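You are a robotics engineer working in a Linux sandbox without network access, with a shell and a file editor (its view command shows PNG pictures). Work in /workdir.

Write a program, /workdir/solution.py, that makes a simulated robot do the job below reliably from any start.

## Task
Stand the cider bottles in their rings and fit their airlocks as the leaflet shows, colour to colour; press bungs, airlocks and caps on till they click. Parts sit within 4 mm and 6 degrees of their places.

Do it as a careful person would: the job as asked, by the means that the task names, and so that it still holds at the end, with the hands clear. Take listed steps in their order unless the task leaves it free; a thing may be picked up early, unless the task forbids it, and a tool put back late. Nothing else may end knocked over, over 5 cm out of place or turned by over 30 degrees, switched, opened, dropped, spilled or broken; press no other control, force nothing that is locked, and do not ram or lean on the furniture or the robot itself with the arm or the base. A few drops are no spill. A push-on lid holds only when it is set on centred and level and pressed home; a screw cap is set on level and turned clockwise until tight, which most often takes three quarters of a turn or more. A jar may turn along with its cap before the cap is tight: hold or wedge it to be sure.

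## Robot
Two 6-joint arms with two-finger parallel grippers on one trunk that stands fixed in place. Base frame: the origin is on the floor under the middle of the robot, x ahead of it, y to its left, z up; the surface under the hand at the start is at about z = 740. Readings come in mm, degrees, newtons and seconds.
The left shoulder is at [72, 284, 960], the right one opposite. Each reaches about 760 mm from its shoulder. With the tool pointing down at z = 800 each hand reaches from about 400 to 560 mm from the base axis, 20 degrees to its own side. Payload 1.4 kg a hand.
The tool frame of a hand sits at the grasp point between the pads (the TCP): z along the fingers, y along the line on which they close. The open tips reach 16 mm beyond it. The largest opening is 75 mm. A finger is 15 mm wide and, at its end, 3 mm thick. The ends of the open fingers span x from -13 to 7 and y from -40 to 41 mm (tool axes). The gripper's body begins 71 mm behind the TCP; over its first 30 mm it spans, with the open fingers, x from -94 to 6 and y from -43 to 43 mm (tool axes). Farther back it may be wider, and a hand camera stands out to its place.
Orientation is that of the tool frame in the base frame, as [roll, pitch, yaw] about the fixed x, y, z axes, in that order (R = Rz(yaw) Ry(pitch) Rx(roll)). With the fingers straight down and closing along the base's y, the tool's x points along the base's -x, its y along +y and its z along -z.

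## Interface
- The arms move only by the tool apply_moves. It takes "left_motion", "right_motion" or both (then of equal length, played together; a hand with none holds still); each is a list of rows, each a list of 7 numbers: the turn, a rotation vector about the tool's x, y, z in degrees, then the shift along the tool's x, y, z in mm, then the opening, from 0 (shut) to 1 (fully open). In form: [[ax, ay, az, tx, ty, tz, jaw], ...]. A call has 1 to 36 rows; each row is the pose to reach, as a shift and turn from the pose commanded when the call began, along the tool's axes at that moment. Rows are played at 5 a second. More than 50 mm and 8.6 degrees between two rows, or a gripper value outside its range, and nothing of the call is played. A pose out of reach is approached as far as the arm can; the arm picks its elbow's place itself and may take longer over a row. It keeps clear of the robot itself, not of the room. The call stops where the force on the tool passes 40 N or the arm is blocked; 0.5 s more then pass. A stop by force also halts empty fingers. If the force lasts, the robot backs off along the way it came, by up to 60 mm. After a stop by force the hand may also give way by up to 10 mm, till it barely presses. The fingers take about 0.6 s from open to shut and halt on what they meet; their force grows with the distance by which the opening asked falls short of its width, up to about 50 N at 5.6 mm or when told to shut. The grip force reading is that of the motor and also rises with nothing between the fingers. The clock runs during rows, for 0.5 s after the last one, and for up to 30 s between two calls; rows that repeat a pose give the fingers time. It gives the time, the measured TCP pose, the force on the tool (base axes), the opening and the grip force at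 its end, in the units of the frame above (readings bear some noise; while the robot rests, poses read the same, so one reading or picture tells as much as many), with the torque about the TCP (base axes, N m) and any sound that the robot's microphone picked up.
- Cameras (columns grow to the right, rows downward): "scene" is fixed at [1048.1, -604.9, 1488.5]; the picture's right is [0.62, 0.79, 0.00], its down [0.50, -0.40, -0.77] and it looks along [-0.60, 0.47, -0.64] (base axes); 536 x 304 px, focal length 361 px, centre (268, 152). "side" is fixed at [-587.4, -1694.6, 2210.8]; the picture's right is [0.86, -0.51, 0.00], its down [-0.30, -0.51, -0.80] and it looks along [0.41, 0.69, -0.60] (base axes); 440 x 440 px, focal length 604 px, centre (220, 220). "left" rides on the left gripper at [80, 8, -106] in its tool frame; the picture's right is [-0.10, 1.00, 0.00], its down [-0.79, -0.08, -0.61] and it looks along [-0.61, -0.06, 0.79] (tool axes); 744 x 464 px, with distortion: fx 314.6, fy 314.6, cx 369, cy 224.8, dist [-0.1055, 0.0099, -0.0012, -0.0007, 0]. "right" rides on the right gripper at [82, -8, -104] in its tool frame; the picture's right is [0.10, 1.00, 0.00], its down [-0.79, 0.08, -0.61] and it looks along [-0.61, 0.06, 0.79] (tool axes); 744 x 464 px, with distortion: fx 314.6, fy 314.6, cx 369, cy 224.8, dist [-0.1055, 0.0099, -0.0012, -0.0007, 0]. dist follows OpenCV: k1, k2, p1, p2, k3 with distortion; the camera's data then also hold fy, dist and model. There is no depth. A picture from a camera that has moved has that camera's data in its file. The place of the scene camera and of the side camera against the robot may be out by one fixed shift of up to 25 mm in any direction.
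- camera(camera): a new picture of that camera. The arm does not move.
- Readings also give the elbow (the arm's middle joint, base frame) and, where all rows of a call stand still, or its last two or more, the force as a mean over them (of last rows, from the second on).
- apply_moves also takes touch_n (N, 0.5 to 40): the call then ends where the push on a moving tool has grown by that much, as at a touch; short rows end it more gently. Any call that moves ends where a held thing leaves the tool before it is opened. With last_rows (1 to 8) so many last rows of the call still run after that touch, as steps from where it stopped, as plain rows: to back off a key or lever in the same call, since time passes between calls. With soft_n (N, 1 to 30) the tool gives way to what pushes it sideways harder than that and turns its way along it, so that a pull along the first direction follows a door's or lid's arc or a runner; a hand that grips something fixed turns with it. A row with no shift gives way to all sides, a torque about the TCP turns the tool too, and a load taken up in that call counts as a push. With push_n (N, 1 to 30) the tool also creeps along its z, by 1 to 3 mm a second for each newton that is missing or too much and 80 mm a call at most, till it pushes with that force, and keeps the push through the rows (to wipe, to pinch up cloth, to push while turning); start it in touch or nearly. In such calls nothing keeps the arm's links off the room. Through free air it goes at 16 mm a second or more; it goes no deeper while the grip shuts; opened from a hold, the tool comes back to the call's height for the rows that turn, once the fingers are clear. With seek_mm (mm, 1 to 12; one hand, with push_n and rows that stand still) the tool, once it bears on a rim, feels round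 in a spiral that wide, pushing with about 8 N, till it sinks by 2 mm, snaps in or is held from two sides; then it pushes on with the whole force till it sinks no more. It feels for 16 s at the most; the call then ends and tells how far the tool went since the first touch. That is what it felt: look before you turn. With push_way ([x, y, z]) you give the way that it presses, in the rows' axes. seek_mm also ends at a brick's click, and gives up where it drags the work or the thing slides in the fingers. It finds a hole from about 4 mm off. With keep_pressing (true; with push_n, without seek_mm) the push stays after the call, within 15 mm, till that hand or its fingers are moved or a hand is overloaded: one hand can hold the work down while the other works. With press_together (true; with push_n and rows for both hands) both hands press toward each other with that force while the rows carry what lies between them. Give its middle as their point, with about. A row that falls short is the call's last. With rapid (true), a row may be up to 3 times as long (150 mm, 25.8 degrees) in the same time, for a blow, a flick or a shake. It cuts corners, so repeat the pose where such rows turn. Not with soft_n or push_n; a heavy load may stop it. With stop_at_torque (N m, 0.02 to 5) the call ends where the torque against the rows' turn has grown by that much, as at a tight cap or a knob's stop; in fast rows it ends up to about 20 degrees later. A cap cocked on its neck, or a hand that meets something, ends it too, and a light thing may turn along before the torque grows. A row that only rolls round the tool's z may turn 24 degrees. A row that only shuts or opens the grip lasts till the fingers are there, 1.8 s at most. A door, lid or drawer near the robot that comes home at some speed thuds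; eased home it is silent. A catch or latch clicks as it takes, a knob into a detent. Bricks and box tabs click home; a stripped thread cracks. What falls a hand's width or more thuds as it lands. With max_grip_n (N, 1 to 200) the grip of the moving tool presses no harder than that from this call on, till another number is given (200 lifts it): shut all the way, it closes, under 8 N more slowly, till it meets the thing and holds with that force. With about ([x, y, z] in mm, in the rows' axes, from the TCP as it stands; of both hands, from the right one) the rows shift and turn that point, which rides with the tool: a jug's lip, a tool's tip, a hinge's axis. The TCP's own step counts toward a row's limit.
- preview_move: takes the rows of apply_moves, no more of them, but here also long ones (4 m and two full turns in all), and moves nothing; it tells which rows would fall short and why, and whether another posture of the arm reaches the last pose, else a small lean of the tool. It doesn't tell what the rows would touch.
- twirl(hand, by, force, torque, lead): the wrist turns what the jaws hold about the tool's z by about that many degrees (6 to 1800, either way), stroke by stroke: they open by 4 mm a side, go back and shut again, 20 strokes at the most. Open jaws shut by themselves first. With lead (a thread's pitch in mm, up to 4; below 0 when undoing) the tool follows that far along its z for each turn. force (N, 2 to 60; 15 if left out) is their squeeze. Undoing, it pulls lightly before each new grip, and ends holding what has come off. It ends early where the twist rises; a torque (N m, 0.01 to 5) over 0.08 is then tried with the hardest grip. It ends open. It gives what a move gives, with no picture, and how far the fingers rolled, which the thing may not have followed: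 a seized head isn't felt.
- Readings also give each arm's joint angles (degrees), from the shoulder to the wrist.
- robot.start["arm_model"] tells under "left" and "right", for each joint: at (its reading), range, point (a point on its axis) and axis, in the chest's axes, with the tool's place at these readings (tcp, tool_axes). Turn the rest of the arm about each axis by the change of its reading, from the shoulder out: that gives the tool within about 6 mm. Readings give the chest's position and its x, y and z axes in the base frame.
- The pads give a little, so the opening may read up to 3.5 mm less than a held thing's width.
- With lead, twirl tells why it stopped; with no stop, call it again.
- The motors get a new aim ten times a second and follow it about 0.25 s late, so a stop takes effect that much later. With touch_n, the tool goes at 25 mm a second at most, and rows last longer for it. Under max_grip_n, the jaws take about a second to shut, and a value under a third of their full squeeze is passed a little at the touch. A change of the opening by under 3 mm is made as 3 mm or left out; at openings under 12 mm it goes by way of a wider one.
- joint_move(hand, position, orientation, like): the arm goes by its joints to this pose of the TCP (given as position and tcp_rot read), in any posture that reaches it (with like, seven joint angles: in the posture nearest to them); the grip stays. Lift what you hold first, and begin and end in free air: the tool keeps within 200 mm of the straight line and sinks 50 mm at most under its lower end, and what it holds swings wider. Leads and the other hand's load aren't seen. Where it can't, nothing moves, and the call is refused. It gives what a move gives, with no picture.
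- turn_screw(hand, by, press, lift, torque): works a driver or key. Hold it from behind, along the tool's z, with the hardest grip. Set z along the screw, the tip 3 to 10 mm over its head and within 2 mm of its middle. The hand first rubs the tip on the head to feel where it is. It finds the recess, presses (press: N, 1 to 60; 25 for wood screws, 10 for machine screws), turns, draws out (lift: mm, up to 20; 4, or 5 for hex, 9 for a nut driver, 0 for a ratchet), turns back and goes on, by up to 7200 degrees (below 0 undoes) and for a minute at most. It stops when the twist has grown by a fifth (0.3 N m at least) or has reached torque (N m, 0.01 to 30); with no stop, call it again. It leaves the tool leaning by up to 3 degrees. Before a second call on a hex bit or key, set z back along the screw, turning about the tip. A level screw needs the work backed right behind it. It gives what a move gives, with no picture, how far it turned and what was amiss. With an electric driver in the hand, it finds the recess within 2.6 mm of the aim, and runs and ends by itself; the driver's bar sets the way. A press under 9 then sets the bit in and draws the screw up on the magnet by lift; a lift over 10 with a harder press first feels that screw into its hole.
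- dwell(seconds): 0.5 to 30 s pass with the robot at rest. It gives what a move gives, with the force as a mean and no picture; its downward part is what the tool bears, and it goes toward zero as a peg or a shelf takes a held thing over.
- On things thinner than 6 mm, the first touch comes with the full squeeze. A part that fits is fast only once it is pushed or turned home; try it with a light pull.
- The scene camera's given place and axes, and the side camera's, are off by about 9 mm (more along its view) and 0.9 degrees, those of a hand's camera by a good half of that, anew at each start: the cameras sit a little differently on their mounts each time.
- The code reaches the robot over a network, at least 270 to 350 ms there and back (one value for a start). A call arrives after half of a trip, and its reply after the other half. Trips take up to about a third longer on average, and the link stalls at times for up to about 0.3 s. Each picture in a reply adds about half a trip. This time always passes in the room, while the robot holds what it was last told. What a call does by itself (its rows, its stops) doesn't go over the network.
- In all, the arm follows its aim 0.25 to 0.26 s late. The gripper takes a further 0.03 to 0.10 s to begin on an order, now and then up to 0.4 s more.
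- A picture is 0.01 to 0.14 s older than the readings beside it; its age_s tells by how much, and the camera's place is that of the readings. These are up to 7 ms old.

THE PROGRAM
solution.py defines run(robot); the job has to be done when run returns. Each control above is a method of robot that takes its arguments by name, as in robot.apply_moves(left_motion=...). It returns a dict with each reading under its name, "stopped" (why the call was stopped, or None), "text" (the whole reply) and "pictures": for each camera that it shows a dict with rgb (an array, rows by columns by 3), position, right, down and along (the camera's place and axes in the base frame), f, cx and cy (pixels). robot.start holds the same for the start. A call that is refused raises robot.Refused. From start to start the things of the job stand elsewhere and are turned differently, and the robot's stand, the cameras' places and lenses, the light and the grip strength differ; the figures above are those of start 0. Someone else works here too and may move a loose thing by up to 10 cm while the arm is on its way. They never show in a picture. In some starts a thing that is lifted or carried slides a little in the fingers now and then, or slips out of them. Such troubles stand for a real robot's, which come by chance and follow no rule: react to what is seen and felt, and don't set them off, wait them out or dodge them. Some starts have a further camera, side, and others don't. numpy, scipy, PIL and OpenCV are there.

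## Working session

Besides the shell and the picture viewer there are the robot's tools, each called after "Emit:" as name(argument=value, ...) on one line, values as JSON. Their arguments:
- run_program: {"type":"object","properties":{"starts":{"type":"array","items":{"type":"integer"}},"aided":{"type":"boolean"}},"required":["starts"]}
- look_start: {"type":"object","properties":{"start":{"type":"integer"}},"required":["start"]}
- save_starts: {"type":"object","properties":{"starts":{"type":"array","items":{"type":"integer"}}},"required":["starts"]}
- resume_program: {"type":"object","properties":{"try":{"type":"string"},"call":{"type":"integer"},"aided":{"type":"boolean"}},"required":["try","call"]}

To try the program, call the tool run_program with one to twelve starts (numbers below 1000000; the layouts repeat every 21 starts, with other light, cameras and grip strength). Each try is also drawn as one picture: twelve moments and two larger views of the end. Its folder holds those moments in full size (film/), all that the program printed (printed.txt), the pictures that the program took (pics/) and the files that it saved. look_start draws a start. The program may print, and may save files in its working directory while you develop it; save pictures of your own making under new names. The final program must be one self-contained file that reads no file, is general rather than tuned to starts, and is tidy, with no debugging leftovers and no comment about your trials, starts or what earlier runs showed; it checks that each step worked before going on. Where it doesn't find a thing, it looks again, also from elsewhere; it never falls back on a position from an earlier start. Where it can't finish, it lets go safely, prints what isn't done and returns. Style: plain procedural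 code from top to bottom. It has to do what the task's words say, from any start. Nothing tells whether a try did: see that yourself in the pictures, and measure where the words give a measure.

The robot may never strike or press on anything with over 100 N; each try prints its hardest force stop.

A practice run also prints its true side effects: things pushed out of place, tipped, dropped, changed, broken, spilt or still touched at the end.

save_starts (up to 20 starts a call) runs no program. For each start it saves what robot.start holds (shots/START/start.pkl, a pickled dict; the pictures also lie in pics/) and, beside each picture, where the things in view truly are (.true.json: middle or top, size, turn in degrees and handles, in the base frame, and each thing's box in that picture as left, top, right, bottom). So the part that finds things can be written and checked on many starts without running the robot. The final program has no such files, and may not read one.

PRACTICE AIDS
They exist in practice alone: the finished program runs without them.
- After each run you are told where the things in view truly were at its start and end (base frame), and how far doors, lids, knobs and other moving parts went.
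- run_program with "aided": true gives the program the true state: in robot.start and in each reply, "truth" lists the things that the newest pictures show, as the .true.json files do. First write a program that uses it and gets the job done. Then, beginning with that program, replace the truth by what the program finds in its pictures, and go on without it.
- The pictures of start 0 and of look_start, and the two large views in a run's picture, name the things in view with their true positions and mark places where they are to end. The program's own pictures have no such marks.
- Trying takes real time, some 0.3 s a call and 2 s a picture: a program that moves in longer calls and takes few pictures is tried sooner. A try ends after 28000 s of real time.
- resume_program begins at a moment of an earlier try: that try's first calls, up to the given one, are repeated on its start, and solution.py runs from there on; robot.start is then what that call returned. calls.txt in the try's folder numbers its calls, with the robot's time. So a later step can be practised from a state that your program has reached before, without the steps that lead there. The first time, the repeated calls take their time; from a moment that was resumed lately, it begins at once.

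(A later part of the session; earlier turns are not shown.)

Emit:
run_program(starts=[1090,1060,1057,1097,1027,1047,1059,1007,1092], aided=true)

```text
start 1090: the program ran to its end; ended at 1536 s after 787 calls; force stops 0; side effects: none; picture: runs/055_start1090/film.png
truly, at the start (base frame, mm): red trial bottle middle [348.0, 501.0, 812.0], turned 9.0 degrees; airlock float middle [498.0, -273.0, 762.0], turned -152.0 degrees; green trial bottle middle [624.0, 633.0, 812.0], turned -71.0 degrees; airlock float middle [566.0, -27.0, 762.0], turned -78.0 degrees; blue trial bottle middle [404.0, 318.0, 812.0], turned 80.0 degrees; airlock float middle [677.0, 190.0, 762.0], turned -31.0 degrees; red bung middle [536.0, -145.0, 753.0], turned 51.0 degrees; red airlock middle [344.0, 147.0, 757.0], turned -27.0 degrees; red airlock cap middle [602.0, 209.0, 747.0], turned 49.0 degrees; green bung middle [658.0, -212.0, 753.0], turned -32.0 degrees; green airlock middle [721.0, -47.0, 757.0], turned 86.0 degrees; green airlock cap middle [513.0, 52.0, 747.0], turned 76.0 degrees; blue bung middle [388.0, -103.0, 753.0], turned 89.0 degrees; blue airlock middle [424.0, -222.0, 757.0], turned -141.0 degrees; blue airlock cap middle [383.0, 95.0, 747.0], turned 146.0 degrees
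truly, at the end (base frame, mm): red trial bottle middle [499.0, 399.0, 832.0], turned -15.0 degrees; airlock float middle [497.0, 200.0, 959.0], turned -82.0 degrees; green trial bottle middle [499.0, 299.0, 832.0], turned -52.0 degrees; airlock float middle [499.0, 298.0, 959.0], turned -45.0 degrees; blue trial bottle middle [499.0, 198.0, 832.0], turned 64.0 degrees; airlock float middle [502.0, 400.0, 959.0], turned 35.0 degrees; red bung middle [499.0, 399.0, 906.0], turned 107.0 degrees; red airlock middle [499.0, 399.0, 944.0], turned 166.0 degrees; red airlock cap middle [499.0, 399.0, 983.0], turned 83.0 degrees; green bung middle [499.0, 299.0, 906.0], turned -113.0 degrees; green airlock middle [499.0, 299.0, 944.0], turned 167.0 degrees; green airlock cap middle [499.0, 299.0, 983.0], turned 105.0 degrees; blue bung middle [499.0, 198.0, 906.0], turned 130.0 degrees; blue airlock middle [499.0, 198.0, 944.0], turned 171.0 degrees; blue airlock cap middle [499.0, 198.0, 983.0], turned 165.0 degrees
white float: it slipped from the fingers
green bung: it has moved
red cap: it has moved
All three bottles are fitted.
calls 787 pics 167 t 1536 cpu 137

start 1060: the program ran to its end; ended at 1179 s after 629 calls; force stops 0; side effects: none; picture: runs/055_start1060/film.png
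truly, at the start (base frame, mm): red trial bottle middle [333.0, 676.0, 812.0], turned -108.0 degrees; airlock float middle [332.0, 320.0, 762.0], turned 8.0 degrees; green trial bottle middle [521.0, 682.0, 812.0], turned 90.0 degrees; airlock float middle [273.0, 175.0, 762.0], turned -177.0 degrees; blue trial bottle middle [623.0, 442.0, 812.0], turned 102.0 degrees; airlock float middle [583.0, 215.0, 762.0], turned -74.0 degrees; red bung middle [652.0, -16.0, 753.0], turned 48.0 degrees; red airlock middle [629.0, 103.0, 757.0], turned -27.0 degrees; red airlock cap middle [356.0, 122.0, 747.0], turned 38.0 degrees; green bung middle [629.0, 162.0, 753.0], turned -30.0 degrees; green airlock middle [557.0, 361.0, 757.0], turned -39.0 degrees; green airlock cap middle [249.0, -48.0, 747.0], turned 126.0 degrees; blue bung middle [366.0, -181.0, 753.0], turned -82.0 degrees; blue airlock middle [526.0, 173.0, 757.0], turned -76.0 degrees; blue airlock cap middle [474.0, -177.0, 747.0], turned 94.0 degrees
truly, at the end (base frame, mm): red trial bottle middle [450.0, 450.0, 832.0], turned -141.0 degrees; airlock float middle [449.0, 350.0, 959.0], turned 12.0 degrees; green trial bottle middle [449.0, 349.0, 832.0], turned 58.0 degrees; airlock float middle [449.0, 253.0, 959.0], turned -118.0 degrees; blue trial bottle middle [449.0, 251.0, 832.0], turned 81.0 degrees; airlock float middle [447.0, 450.0, 959.0], turned -74.0 degrees; red bung middle [450.0, 450.0, 906.0], turned 95.0 degrees; red airlock middle [450.0, 450.0, 944.0], turned -73.0 degrees; red airlock cap middle [450.0, 450.0, 983.0], turned 90.0 degrees; green bung middle [449.0, 349.0, 906.0], turned 40.0 degrees; green airlock middle [449.0, 349.0, 944.0], turned 73.0 degrees; green airlock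 cap middle [449.0, 349.0, 983.0], turned -155.0 degrees; blue bung middle [449.0, 251.0, 906.0], turned -28.0 degrees; blue airlock middle [449.0, 251.0, 944.0], turned -87.0 degrees; blue airlock cap middle [449.0, 251.0, 983.0], turned 137.0 degrees
red airlock: it is barely in reach
All three bottles are fitted.
calls 629 pics 137 t 1179 cpu 115

start 1057: the program ran to its end; ended at 1282 s after 678 calls; force stops 0; side effects: none; picture: runs/055_start1057/film.png
truly, at the start (base frame, mm): red trial bottle middle [254.0, 376.0, 812.0], turned 31.0 degrees; airlock float middle [604.0, -92.0, 762.0], turned -86.0 degrees; green trial bottle middle [430.0, 594.0, 812.0], turned -20.0 degrees; airlock float middle [556.0, 168.0, 762.0], turned 19.0 degrees; blue trial bottle middle [586.0, 613.0, 812.0], turned -75.0 degrees; airlock float middle [474.0, 174.0, 762.0], turned 59.0 degrees; red bung middle [401.0, -42.0, 753.0], turned 84.0 degrees; red airlock middle [432.0, 13.0, 757.0], turned -82.0 degrees; red airlock cap middle [628.0, -162.0, 747.0], turned 27.0 degrees; green bung middle [543.0, -220.0, 753.0], turned 33.0 degrees; green airlock middle [612.0, -4.0, 757.0], turned -33.0 degrees; green airlock cap middle [341.0, 30.0, 747.0], turned -33.0 degrees; blue bung middle [688.0, -75.0, 753.0], turned 176.0 degrees; blue airlock middle [642.0, 153.0, 757.0], turned 104.0 degrees; blue airlock cap middle [580.0, 283.0, 747.0], turned 23.0 degrees; airlock rack middle [547.0, 46.0, 755.0], turned -86.0 degrees
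truly, at the end (base frame, mm): red trial bottle middle [448.0, 449.0, 832.0], turned 0.0 degrees; airlock float middle [450.0, 448.0, 959.0], turned -31.0 degrees; green trial bottle middle [451.0, 350.0, 832.0], turned -51.0 degrees; airlock float middle [448.0, 349.0, 959.0], turned 31.0 degrees; blue trial bottle middle [450.0, 250.0, 832.0], turned -113.0 degrees; airlock float middle [451.0, 250.0, 959.0], turned -4.0 degrees; red bung middle [448.0, 449.0, 906.0], turned 161.0 degrees; red airlock middle [448.0, 449.0, 944.0], turned 108.0 degrees; red airlock cap middle [448.0, 449.0, 983.0], turned 116.0 degrees; green bung middle [451.0, 350.0, 906.0], turned 84.0 degrees; green airlock middle [451.0, 350.0, 944.0], turned 155.0 degrees; green airlock cap middle [451.0, 350.0, 983.0], turned 17.0 degrees; blue bung middle [450.0, 250.0, 906.0], turned -127.0 degrees; blue airlock middle [450.0, 250.0, 944.0], turned -155.0 degrees; blue airlock cap middle [450.0, 250.0, 983.0], turned 77.0 degrees
All three bottles are fitted.
calls 678 pics 141 t 1282 cpu 129

start 1097: the program ran to its end; ended at 1360 s after 681 calls; force stops 0; side effects: none; picture: runs/055_start1097/film.png
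truly, at the start (base frame, mm): red trial bottle middle [421.0, 658.0, 812.0], turned 15.0 degrees; airlock float middle [536.0, 342.0, 762.0], turned -152.0 degrees; green trial bottle middle [555.0, 433.0, 812.0], turned -175.0 degrees; airlock float middle [721.0, -133.0, 762.0], turned -161.0 degrees; blue trial bottle middle [439.0, 491.0, 812.0], turned 1.0 degrees; airlock float middle [300.0, 118.0, 762.0], turned 156.0 degrees; red bung middle [735.0, -84.0, 753.0], turned -80.0 degrees; red airlock middle [620.0, -95.0, 757.0], turned 9.0 degrees; red airlock cap middle [559.0, -305.0, 747.0], turned -27.0 degrees; green bung middle [500.0, -180.0, 753.0], turned 57.0 degrees; green airlock middle [531.0, 110.0, 757.0], turned -131.0 degrees; green airlock cap middle [413.0, -134.0, 747.0], turned 85.0 degrees; blue bung middle [324.0, -59.0, 753.0], turned -131.0 degrees; blue airlock middle [639.0, 232.0, 757.0], turned 22.0 degrees; blue airlock cap middle [271.0, -152.0, 747.0], turned 92.0 degrees; airlock rack middle [560.0, -50.0, 755.0], turned -90.0 degrees
truly, at the end (base frame, mm): red trial bottle middle [452.0, 350.0, 832.0], turned -23.0 degrees; green trial bottle middle [449.0, 250.0, 832.0], turned 161.0 degrees; airlock float middle [450.0, 351.0, 959.0], turned -86.0 degrees; blue trial bottle middle [450.0, 151.0, 832.0], turned -47.0 degrees; airlock float middle [453.0, 150.0, 959.0], turned -169.0 degrees; red bung middle [452.0, 350.0, 906.0], turned 21.0 degrees; red airlock middle [452.0, 350.0, 944.0], turned 178.0 degrees; red airlock cap middle [452.0, 350.0, 983.0], turned 104.0 degrees; green bung middle [449.0, 250.0, 906.0], turned 100.0 degrees; green airlock middle [449.0, 250.0, 944.0], turned 91.0 degrees; green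 airlock cap middle [449.0, 250.0, 983.0], turned 129.0 degrees; blue bung middle [450.0, 151.0, 906.0], turned -96.0 degrees; blue airlock middle [450.0, 151.0, 944.0], turned 176.0 degrees; blue airlock cap middle [450.0, 151.0, 983.0], turned 135.0 degrees
green airlock: it has moved
All three bottles are fitted.
calls 681 pics 148 t 1360 cpu 127

start 1027: the program ran to its end; ended at 1284 s after 679 calls; force stops 0; side effects: none; picture: runs/055_start1027/film.png
truly, at the start (base frame, mm): red trial bottle middle [348.0, 501.0, 812.0], turned 9.0 degrees; airlock float middle [498.0, -273.0, 762.0], turned -152.0 degrees; green trial bottle middle [624.0, 633.0, 812.0], turned -71.0 degrees; airlock float middle [566.0, -27.0, 762.0], turned -78.0 degrees; blue trial bottle middle [404.0, 318.0, 812.0], turned 80.0 degrees; airlock float middle [677.0, 190.0, 762.0], turned -31.0 degrees; red bung middle [536.0, -145.0, 753.0], turned 51.0 degrees; red airlock middle [344.0, 147.0, 757.0], turned -27.0 degrees; red airlock cap middle [602.0, 209.0, 747.0], turned 49.0 degrees; green bung middle [658.0, -212.0, 753.0], turned -32.0 degrees; green airlock middle [721.0, -47.0, 757.0], turned 86.0 degrees; green airlock cap middle [513.0, 52.0, 747.0], turned 76.0 degrees; blue bung middle [388.0, -103.0, 753.0], turned 89.0 degrees; blue airlock middle [424.0, -222.0, 757.0], turned -141.0 degrees; blue airlock cap middle [383.0, 95.0, 747.0], turned 146.0 degrees; airlock rack middle [650.0, -4.0, 755.0], turned -91.0 degrees
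truly, at the end (base frame, mm): red trial bottle middle [500.0, 399.0, 832.0], turned -14.0 degrees; airlock float middle [498.0, 197.0, 959.0], turned -84.0 degrees; green trial bottle middle [500.0, 299.0, 832.0], turned -52.0 degrees; airlock float middle [499.0, 298.0, 959.0], turned -40.0 degrees; blue trial bottle middle [500.0, 198.0, 832.0], turned 63.0 degrees; airlock float middle [501.0, 398.0, 959.0], turned -24.0 degrees; red bung middle [500.0, 399.0, 906.0], turned 103.0 degrees; red airlock middle [500.0, 399.0, 944.0], turned 168.0 degrees; red airlock cap middle [500.0, 399.0, 983.0], turned 73.0 degrees; green bung middle [500.0, 299.0, 906.0], turned 53.0 degrees; green airlock middle [500.0, 299.0, 944.0], turned 149.0 degrees; green airlock cap middle [500.0, 299.0, 983.0], turned 105.0 degrees; blue bung middle [500.0, 198.0, 906.0], turned 133.0 degrees; blue airlock middle [500.0, 198.0, 944.0], turned 171.0 degrees; blue airlock cap middle [500.0, 198.0, 983.0], turned 166.0 degrees
All three bottles are fitted.
calls 679 pics 148 t 1284 cpu 111

start 1047: the program ran to its end; ended at 1308 s after 696 calls; force stops 0; side effects: none; picture: runs/055_start1047/film.png
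truly, at the start (base frame, mm): red trial bottle middle [401.0, 384.0, 812.0], turned 25.0 degrees; airlock float middle [664.0, -67.0, 762.0], turned -143.0 degrees; green trial bottle middle [539.0, 309.0, 812.0], turned 108.0 degrees; airlock float middle [518.0, -112.0, 762.0], turned -142.0 degrees; blue trial bottle middle [390.0, 160.0, 812.0], turned -61.0 degrees; airlock float middle [276.0, -287.0, 762.0], turned -173.0 degrees; red bung middle [569.0, -361.0, 753.0], turned 17.0 degrees; red airlock middle [515.0, -422.0, 757.0], turned -15.0 degrees; red airlock cap middle [748.0, -91.0, 747.0], turned -9.0 degrees; green bung middle [464.0, -206.0, 753.0], turned 49.0 degrees; green airlock middle [587.0, 106.0, 757.0], turned -54.0 degrees; green airlock cap middle [589.0, -9.0, 747.0], turned 171.0 degrees; blue bung middle [630.0, -332.0, 753.0], turned 129.0 degrees; blue airlock middle [428.0, -434.0, 757.0], turned -48.0 degrees; blue airlock cap middle [378.0, -227.0, 747.0], turned -43.0 degrees; airlock rack middle [610.0, -200.0, 755.0], turned -90.0 degrees
truly, at the end (base frame, mm): red trial bottle middle [500.0, 199.0, 832.0], turned -2.0 degrees; airlock float middle [502.0, 199.0, 959.0], turned -79.0 degrees; green trial bottle middle [501.0, 100.0, 832.0], turned 83.0 degrees; airlock float middle [499.0, 100.0, 959.0], turned -148.0 degrees; blue trial bottle middle [500.0, -1.0, 832.0], turned -81.0 degrees; airlock float middle [498.0, 1.0, 959.0], turned -140.0 degrees; red bung middle [500.0, 199.0, 906.0], turned 93.0 degrees; red airlock middle [500.0, 199.0, 944.0], turned 154.0 degrees; red airlock cap middle [500.0, 199.0, 983.0], turned 58.0 degrees; green bung middle [501.0, 100.0, 906.0], turned 79.0 degrees; green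 airlock middle [501.0, 100.0, 944.0], turned -174.0 degrees; green airlock cap middle [501.0, 100.0, 983.0], turned -116.0 degrees; blue bung middle [500.0, -1.0, 906.0], turned 167.0 degrees; blue airlock middle [500.0, -1.0, 944.0], turned -142.0 degrees; blue airlock cap middle [500.0, -1.0, 983.0], turned -22.0 degrees
green cap: something is in the way
All three bottles are fitted.
calls 696 pics 154 t 1308 cpu 132

start 1059: the program ran to its end; ended at 1275 s after 646 calls; force stops 0; side effects: none; picture: runs/055_start1059/film.png
truly, at the start (base frame, mm): red trial bottle middle [308.0, 357.0, 812.0], turned 43.0 degrees; airlock float middle [593.0, 228.0, 762.0], turned -39.0 degrees; green trial bottle middle [421.0, 272.0, 812.0], turned -125.0 degrees; airlock float middle [595.0, -16.0, 762.0], turned 85.0 degrees; blue trial bottle middle [365.0, 156.0, 812.0], turned -176.0 degrees; airlock float middle [710.0, -34.0, 762.0], turned 113.0 degrees; red bung middle [542.0, -431.0, 753.0], turned -129.0 degrees; red airlock middle [469.0, -431.0, 757.0], turned -168.0 degrees; red airlock cap middle [434.0, -288.0, 747.0], turned 81.0 degrees; green bung middle [683.0, -269.0, 753.0], turned -126.0 degrees; green airlock middle [552.0, -303.0, 757.0], turned 151.0 degrees; green airlock cap middle [359.0, 38.0, 747.0], turned -154.0 degrees; blue bung middle [678.0, 39.0, 753.0], turned 162.0 degrees; blue airlock middle [426.0, -196.0, 757.0], turned -142.0 degrees; blue airlock cap middle [282.0, -67.0, 747.0], turned -26.0 degrees
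truly, at the end (base frame, mm): red trial bottle middle [500.0, 198.0, 832.0], turned -3.0 degrees; airlock float middle [502.0, 1.0, 959.0], turned -17.0 degrees; green trial bottle middle [501.0, 99.0, 832.0], turned -146.0 degrees; airlock float middle [502.0, 100.0, 959.0], turned 29.0 degrees; blue trial bottle middle [500.0, -1.0, 832.0], turned 162.0 degrees; airlock float middle [498.0, 199.0, 959.0], turned 145.0 degrees; red bung middle [500.0, 198.0, 906.0], turned -38.0 degrees; red airlock middle [500.0, 198.0, 944.0], turned 50.0 degrees; red airlock cap middle [500.0, 198.0, 983.0], turned 126.0 degrees; green bung middle [501.0, 99.0, 906.0], turned -87.0 degrees; green airlock middle [501.0, 99.0, 944.0], turned 130.0 degrees; green airlock cap middle [501.0, 99.0, 983.0], turned -136.0 degrees; blue bung middle [500.0, -1.0, 906.0], turned -178.0 degrees; blue airlock middle [500.0, -1.0, 944.0], turned -146.0 degrees; blue airlock cap middle [500.0, -1.0, 983.0], turned 9.0 degrees
red airlock: it slipped from the fingers
red airlock: it slipped from the fingers
All three bottles are fitted.
calls 646 pics 146 t 1275 cpu 108

start 1007: the program ran to its end; ended at 1239 s after 623 calls; force stops 0; side effects: none; picture: runs/055_start1007/film.png
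truly, at the start (base frame, mm): red trial bottle middle [477.0, 330.0, 812.0], turned 156.0 degrees; airlock float middle [706.0, -69.0, 762.0], turned 98.0 degrees; green trial bottle middle [364.0, 179.0, 812.0], turned 60.0 degrees; airlock float middle [637.0, 36.0, 762.0], turned -93.0 degrees; blue trial bottle middle [616.0, 133.0, 812.0], turned -61.0 degrees; airlock float middle [279.0, -333.0, 762.0], turned 175.0 degrees; red bung middle [635.0, -102.0, 753.0], turned 169.0 degrees; red airlock middle [568.0, -406.0, 757.0], turned 13.0 degrees; red airlock cap middle [309.0, -57.0, 747.0], turned -40.0 degrees; green bung middle [681.0, -489.0, 753.0], turned -74.0 degrees; green airlock middle [447.0, -449.0, 757.0], turned 19.0 degrees; green airlock cap middle [367.0, -346.0, 747.0], turned -127.0 degrees; blue bung middle [490.0, -554.0, 753.0], turned 2.0 degrees; blue airlock middle [374.0, -353.0, 771.0], turned 130.0 degrees; blue airlock cap middle [350.0, 70.0, 747.0], turned 81.0 degrees; airlock rack middle [613.0, -329.0, 755.0], turned -86.0 degrees
truly, at the end (base frame, mm): red trial bottle middle [500.0, 99.0, 832.0], turned 128.0 degrees; airlock float middle [501.0, 98.0, 959.0], turned 101.0 degrees; green trial bottle middle [501.0, 0.0, 832.0], turned 37.0 degrees; airlock float middle [500.0, 2.0, 959.0], turned -93.0 degrees; blue trial bottle middle [501.0, -100.0, 832.0], turned -89.0 degrees; airlock float middle [502.0, -103.0, 959.0], turned -167.0 degrees; red bung middle [500.0, 99.0, 906.0], turned 171.0 degrees; red airlock middle [500.0, 99.0, 944.0], turned 150.0 degrees; red airlock cap middle [500.0, 99.0, 983.0], turned -9.0 degrees; green bung middle [501.0, 0.0, 906.0], turned -34.0 degrees; green airlock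 middle [501.0, 0.0, 944.0], turned -126.0 degrees; green airlock cap middle [501.0, 0.0, 983.0], turned -83.0 degrees; blue bung middle [501.0, -100.0, 906.0], turned 56.0 degrees; blue airlock middle [501.0, -100.0, 944.0], turned -148.0 degrees; blue airlock cap middle [501.0, -100.0, 983.0], turned 53.0 degrees
All three bottles are fitted.
calls 623 pics 139 t 1239 cpu 93

start 1092: the program ran to its end; ended at 1218 s after 624 calls; force stops 0; side effects: none; picture: runs/055_start1092/film.png
truly, at the start (base frame, mm): red trial bottle middle [316.0, 210.0, 812.0], turned -42.0 degrees; airlock float middle [316.0, -224.0, 762.0], turned 169.0 degrees; green trial bottle middle [641.0, -34.0, 812.0], turned 47.0 degrees; airlock float middle [488.0, -501.0, 762.0], turned 174.0 degrees; blue trial bottle middle [628.0, 107.0, 812.0], turned 46.0 degrees; airlock float middle [739.0, -301.0, 762.0], turned -62.0 degrees; red bung middle [262.0, -297.0, 753.0], turned -41.0 degrees; red airlock middle [524.0, -539.0, 757.0], turned 75.0 degrees; red airlock cap middle [336.0, -394.0, 747.0], turned -163.0 degrees; green bung middle [321.0, -492.0, 753.0], turned -78.0 degrees; green airlock middle [522.0, -249.0, 757.0], turned -110.0 degrees; green airlock cap middle [495.0, -595.0, 747.0], turned 54.0 degrees; blue bung middle [532.0, -426.0, 753.0], turned -126.0 degrees; blue airlock middle [599.0, -146.0, 757.0], turned -10.0 degrees; blue airlock cap middle [463.0, -331.0, 747.0], turned 29.0 degrees
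truly, at the end (base frame, mm): red trial bottle middle [499.0, 51.0, 832.0], turned -65.0 degrees; airlock float middle [498.0, -151.0, 959.0], turned 151.0 degrees; green trial bottle middle [499.0, -50.0, 832.0], turned 52.0 degrees; airlock float middle [497.0, -48.0, 959.0], turned -131.0 degrees; blue trial bottle middle [498.0, -150.0, 832.0], turned 28.0 degrees; airlock float middle [497.0, 51.0, 959.0], turned 46.0 degrees; red bung middle [499.0, 51.0, 906.0], turned 1.0 degrees; red airlock middle [499.0, 51.0, 944.0], turned 32.0 degrees; red airlock cap middle [499.0, 51.0, 983.0], turned -83.0 degrees; green bung middle [499.0, -50.0, 906.0], turned -15.0 degrees; green airlock middle [499.0, -50.0, 944.0], turned 89.0 degrees; green airlock cap middle [499.0, -50.0, 983.0], turned 119.0 degrees; blue bung middle [498.0, -150.0, 906.0], turned -93.0 degrees; blue airlock middle [498.0, -150.0, 944.0], turned 176.0 degrees; blue airlock cap middle [498.0, -150.0, 983.0], turned 52.0 degrees
All three bottles are fitted.
calls 624 pics 138 t 1218 cpu 88
```

```bash
cd /workdir && cp -r src src_055 && ls && cat mk.sh && wc -l src/*.py
```

```text
aim.py
an1.py
an2.py
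an3.py
an4.py
an5.py
an6.py
an7.py
audit.py
both.sh
cal21.py
cams.pkl
capdata.py
caps
cast.pkl
cast.py
cast2.py
cast3.py
cast4.py
cast5.py
crop.py
ctx.sh
cups.py
dev.py
dips.py
e33.py
e34.py
ed.py
elb.py
ends.pkl
ends2.pkl
ends2.py
ends3.py
ends4.py
ends5.py
ends6.py
ends7.py
ends_032_start268.pkl
ends_036_start420.pkl
ends_036_start429.pkl
ends_036_start433.pkl
ends_036_start435.pkl
ends_036_start440.pkl
ends_036_start445.pkl
ends_036_start448.pkl
ends_036_start453.pkl
ends_036_start457.pkl
ends_data.py
exp
expo.py
final_035.py
final_047.py
fl.py
fl2.py
fl3.py
fl4.py
fl5.py
fl6.py
fo.py
fp.py
j.py
kin.py
kin0.py
lay.pkl
lay.py
lc.py
lf.py
mapc.py
mapr.py
maps
mk.sh
mksv.py
mock.out
mock.py
mock_a.out
mock_b.out
msum.py
msum2.py
o1
o2
off.py
p.py
p1.pkl
p2.pkl
pc.py
pics
ps.py
replay.py
rp.py
runs
shape1.py
shape2.py
shots
slips.py
solution.py
src
src_025
src_028
src_031
src_032
src_033
src_034
src_035
src_044
src_047
src_055
src_pre_p
start0
stress_bottle.py
stress_drop.py
stress_flip.py
stress_flip2.py
stress_float.py
stress_misc.py
surveys
sv.py
synth.py
t1.py
t10.py
t11.py
t12.py
t13.py
t14.py
t15.py
t16.py
t2.py
t20.py
t21.py
t22.py
t23.py
t24.py
t25.py
t26.py
t27.py
t28.py
t29.py
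t3.py
t30.py
t31.py
t32.py
t33.py
t34.py
t35.py
t36.py
t37.py
t38.py
t39.py
t4.py
t40.py
t41.py
t42.py
t43.py
t44.py
t45.py
t46.py
t47.py
t48.py
t49.py
t5.py
t50.py
t51.py
t52.py
t53.py
t54.py
t55.py
t6.py
t60.py
t61.py
t62.py
t63.py
t7.py
t70.py
t71.py
t72.py
t73.py
t74.py
t75.py
t76.py
t77.py
t78.py
t79.py
t8.py
t80.py
t81.py
t82.py
t83.py
t9.py
top.py
tr.sh
util.py
view
vis0.py
#!/bin/bash
cd /workdir; cat src/[0-9]_*.py > solution.py; [ "$1" = final ] || cat dev.py "$@" >> solution.py; python -c "import ast;ast.parse(open('solution.py').read())"
   237 src/1_model.py
   524 src/2_see.py
   343 src/3_find.py
   494 src/4_plan.py
   270 src/5_move.py
   466 src/6_job.py
  2334 total
```

```bash
cd /workdir && export OMP_NUM_THREADS=1 && python cups.py 055_start1097:449,250; cat cups.py | head -40
```

```text
"""cups.py RUN:x,y ...: for each given stack, crops of its cup from the last close pictures"""
import sys,glob,json,numpy as np,cv2,util
ims=[];labs=[]
for a in sys.argv[1:]:
    run,xy=a.split(':'); P=np.r_[eval(xy),975.]; row=[]
    for f in sorted(glob.glob(f'runs/{run}/pics/*.json'),key=lambda f:int(f.split('/')[-1].split('_')[0])):
        d=json.load(open(f))
        if 'dist' not in d: continue
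        R=np.array([d['right'],d['down'],d['along']]); l=R@(P-d['position'])
        if not 40<l[2]<260 or d['position'][2]<1030: continue
        uv=cv2.projectPoints(l[None],np.zeros(3),np.zeros(3),np.array([[d['f'],0,d['cx']],[0,d['fy'],d['cy']],[0,0,1.]]),np.array(d['dist'],float))[0].ravel()
        if not(60<uv[0]<680 and 40<uv[1]<330) or np.hypot(l[0],l[1])>1.3*l[2]: continue
        im=cv2.imread(f[:-4]+'png')[...,::-1]; r=int(50*d['f']/l[2])
        row.append((cv2.resize(cv2.getRectSubPix(np.ascontiguousarray(im),(2*r,2*r),tuple(map(float,uv))),(130,130),interpolation=cv2.INTER_AREA),run[-3:]+' '+f.split('/')[-1][:5]))
    row=row[-20:][::2]; row+=[(np.zeros((130,130,3),np.uint8),'')]*(10-len(row))
    ims+=[r[0] for r in row]; labs+=[r[1] for r in row]
util.sheet(ims,'view/a.png',10,labs)
```

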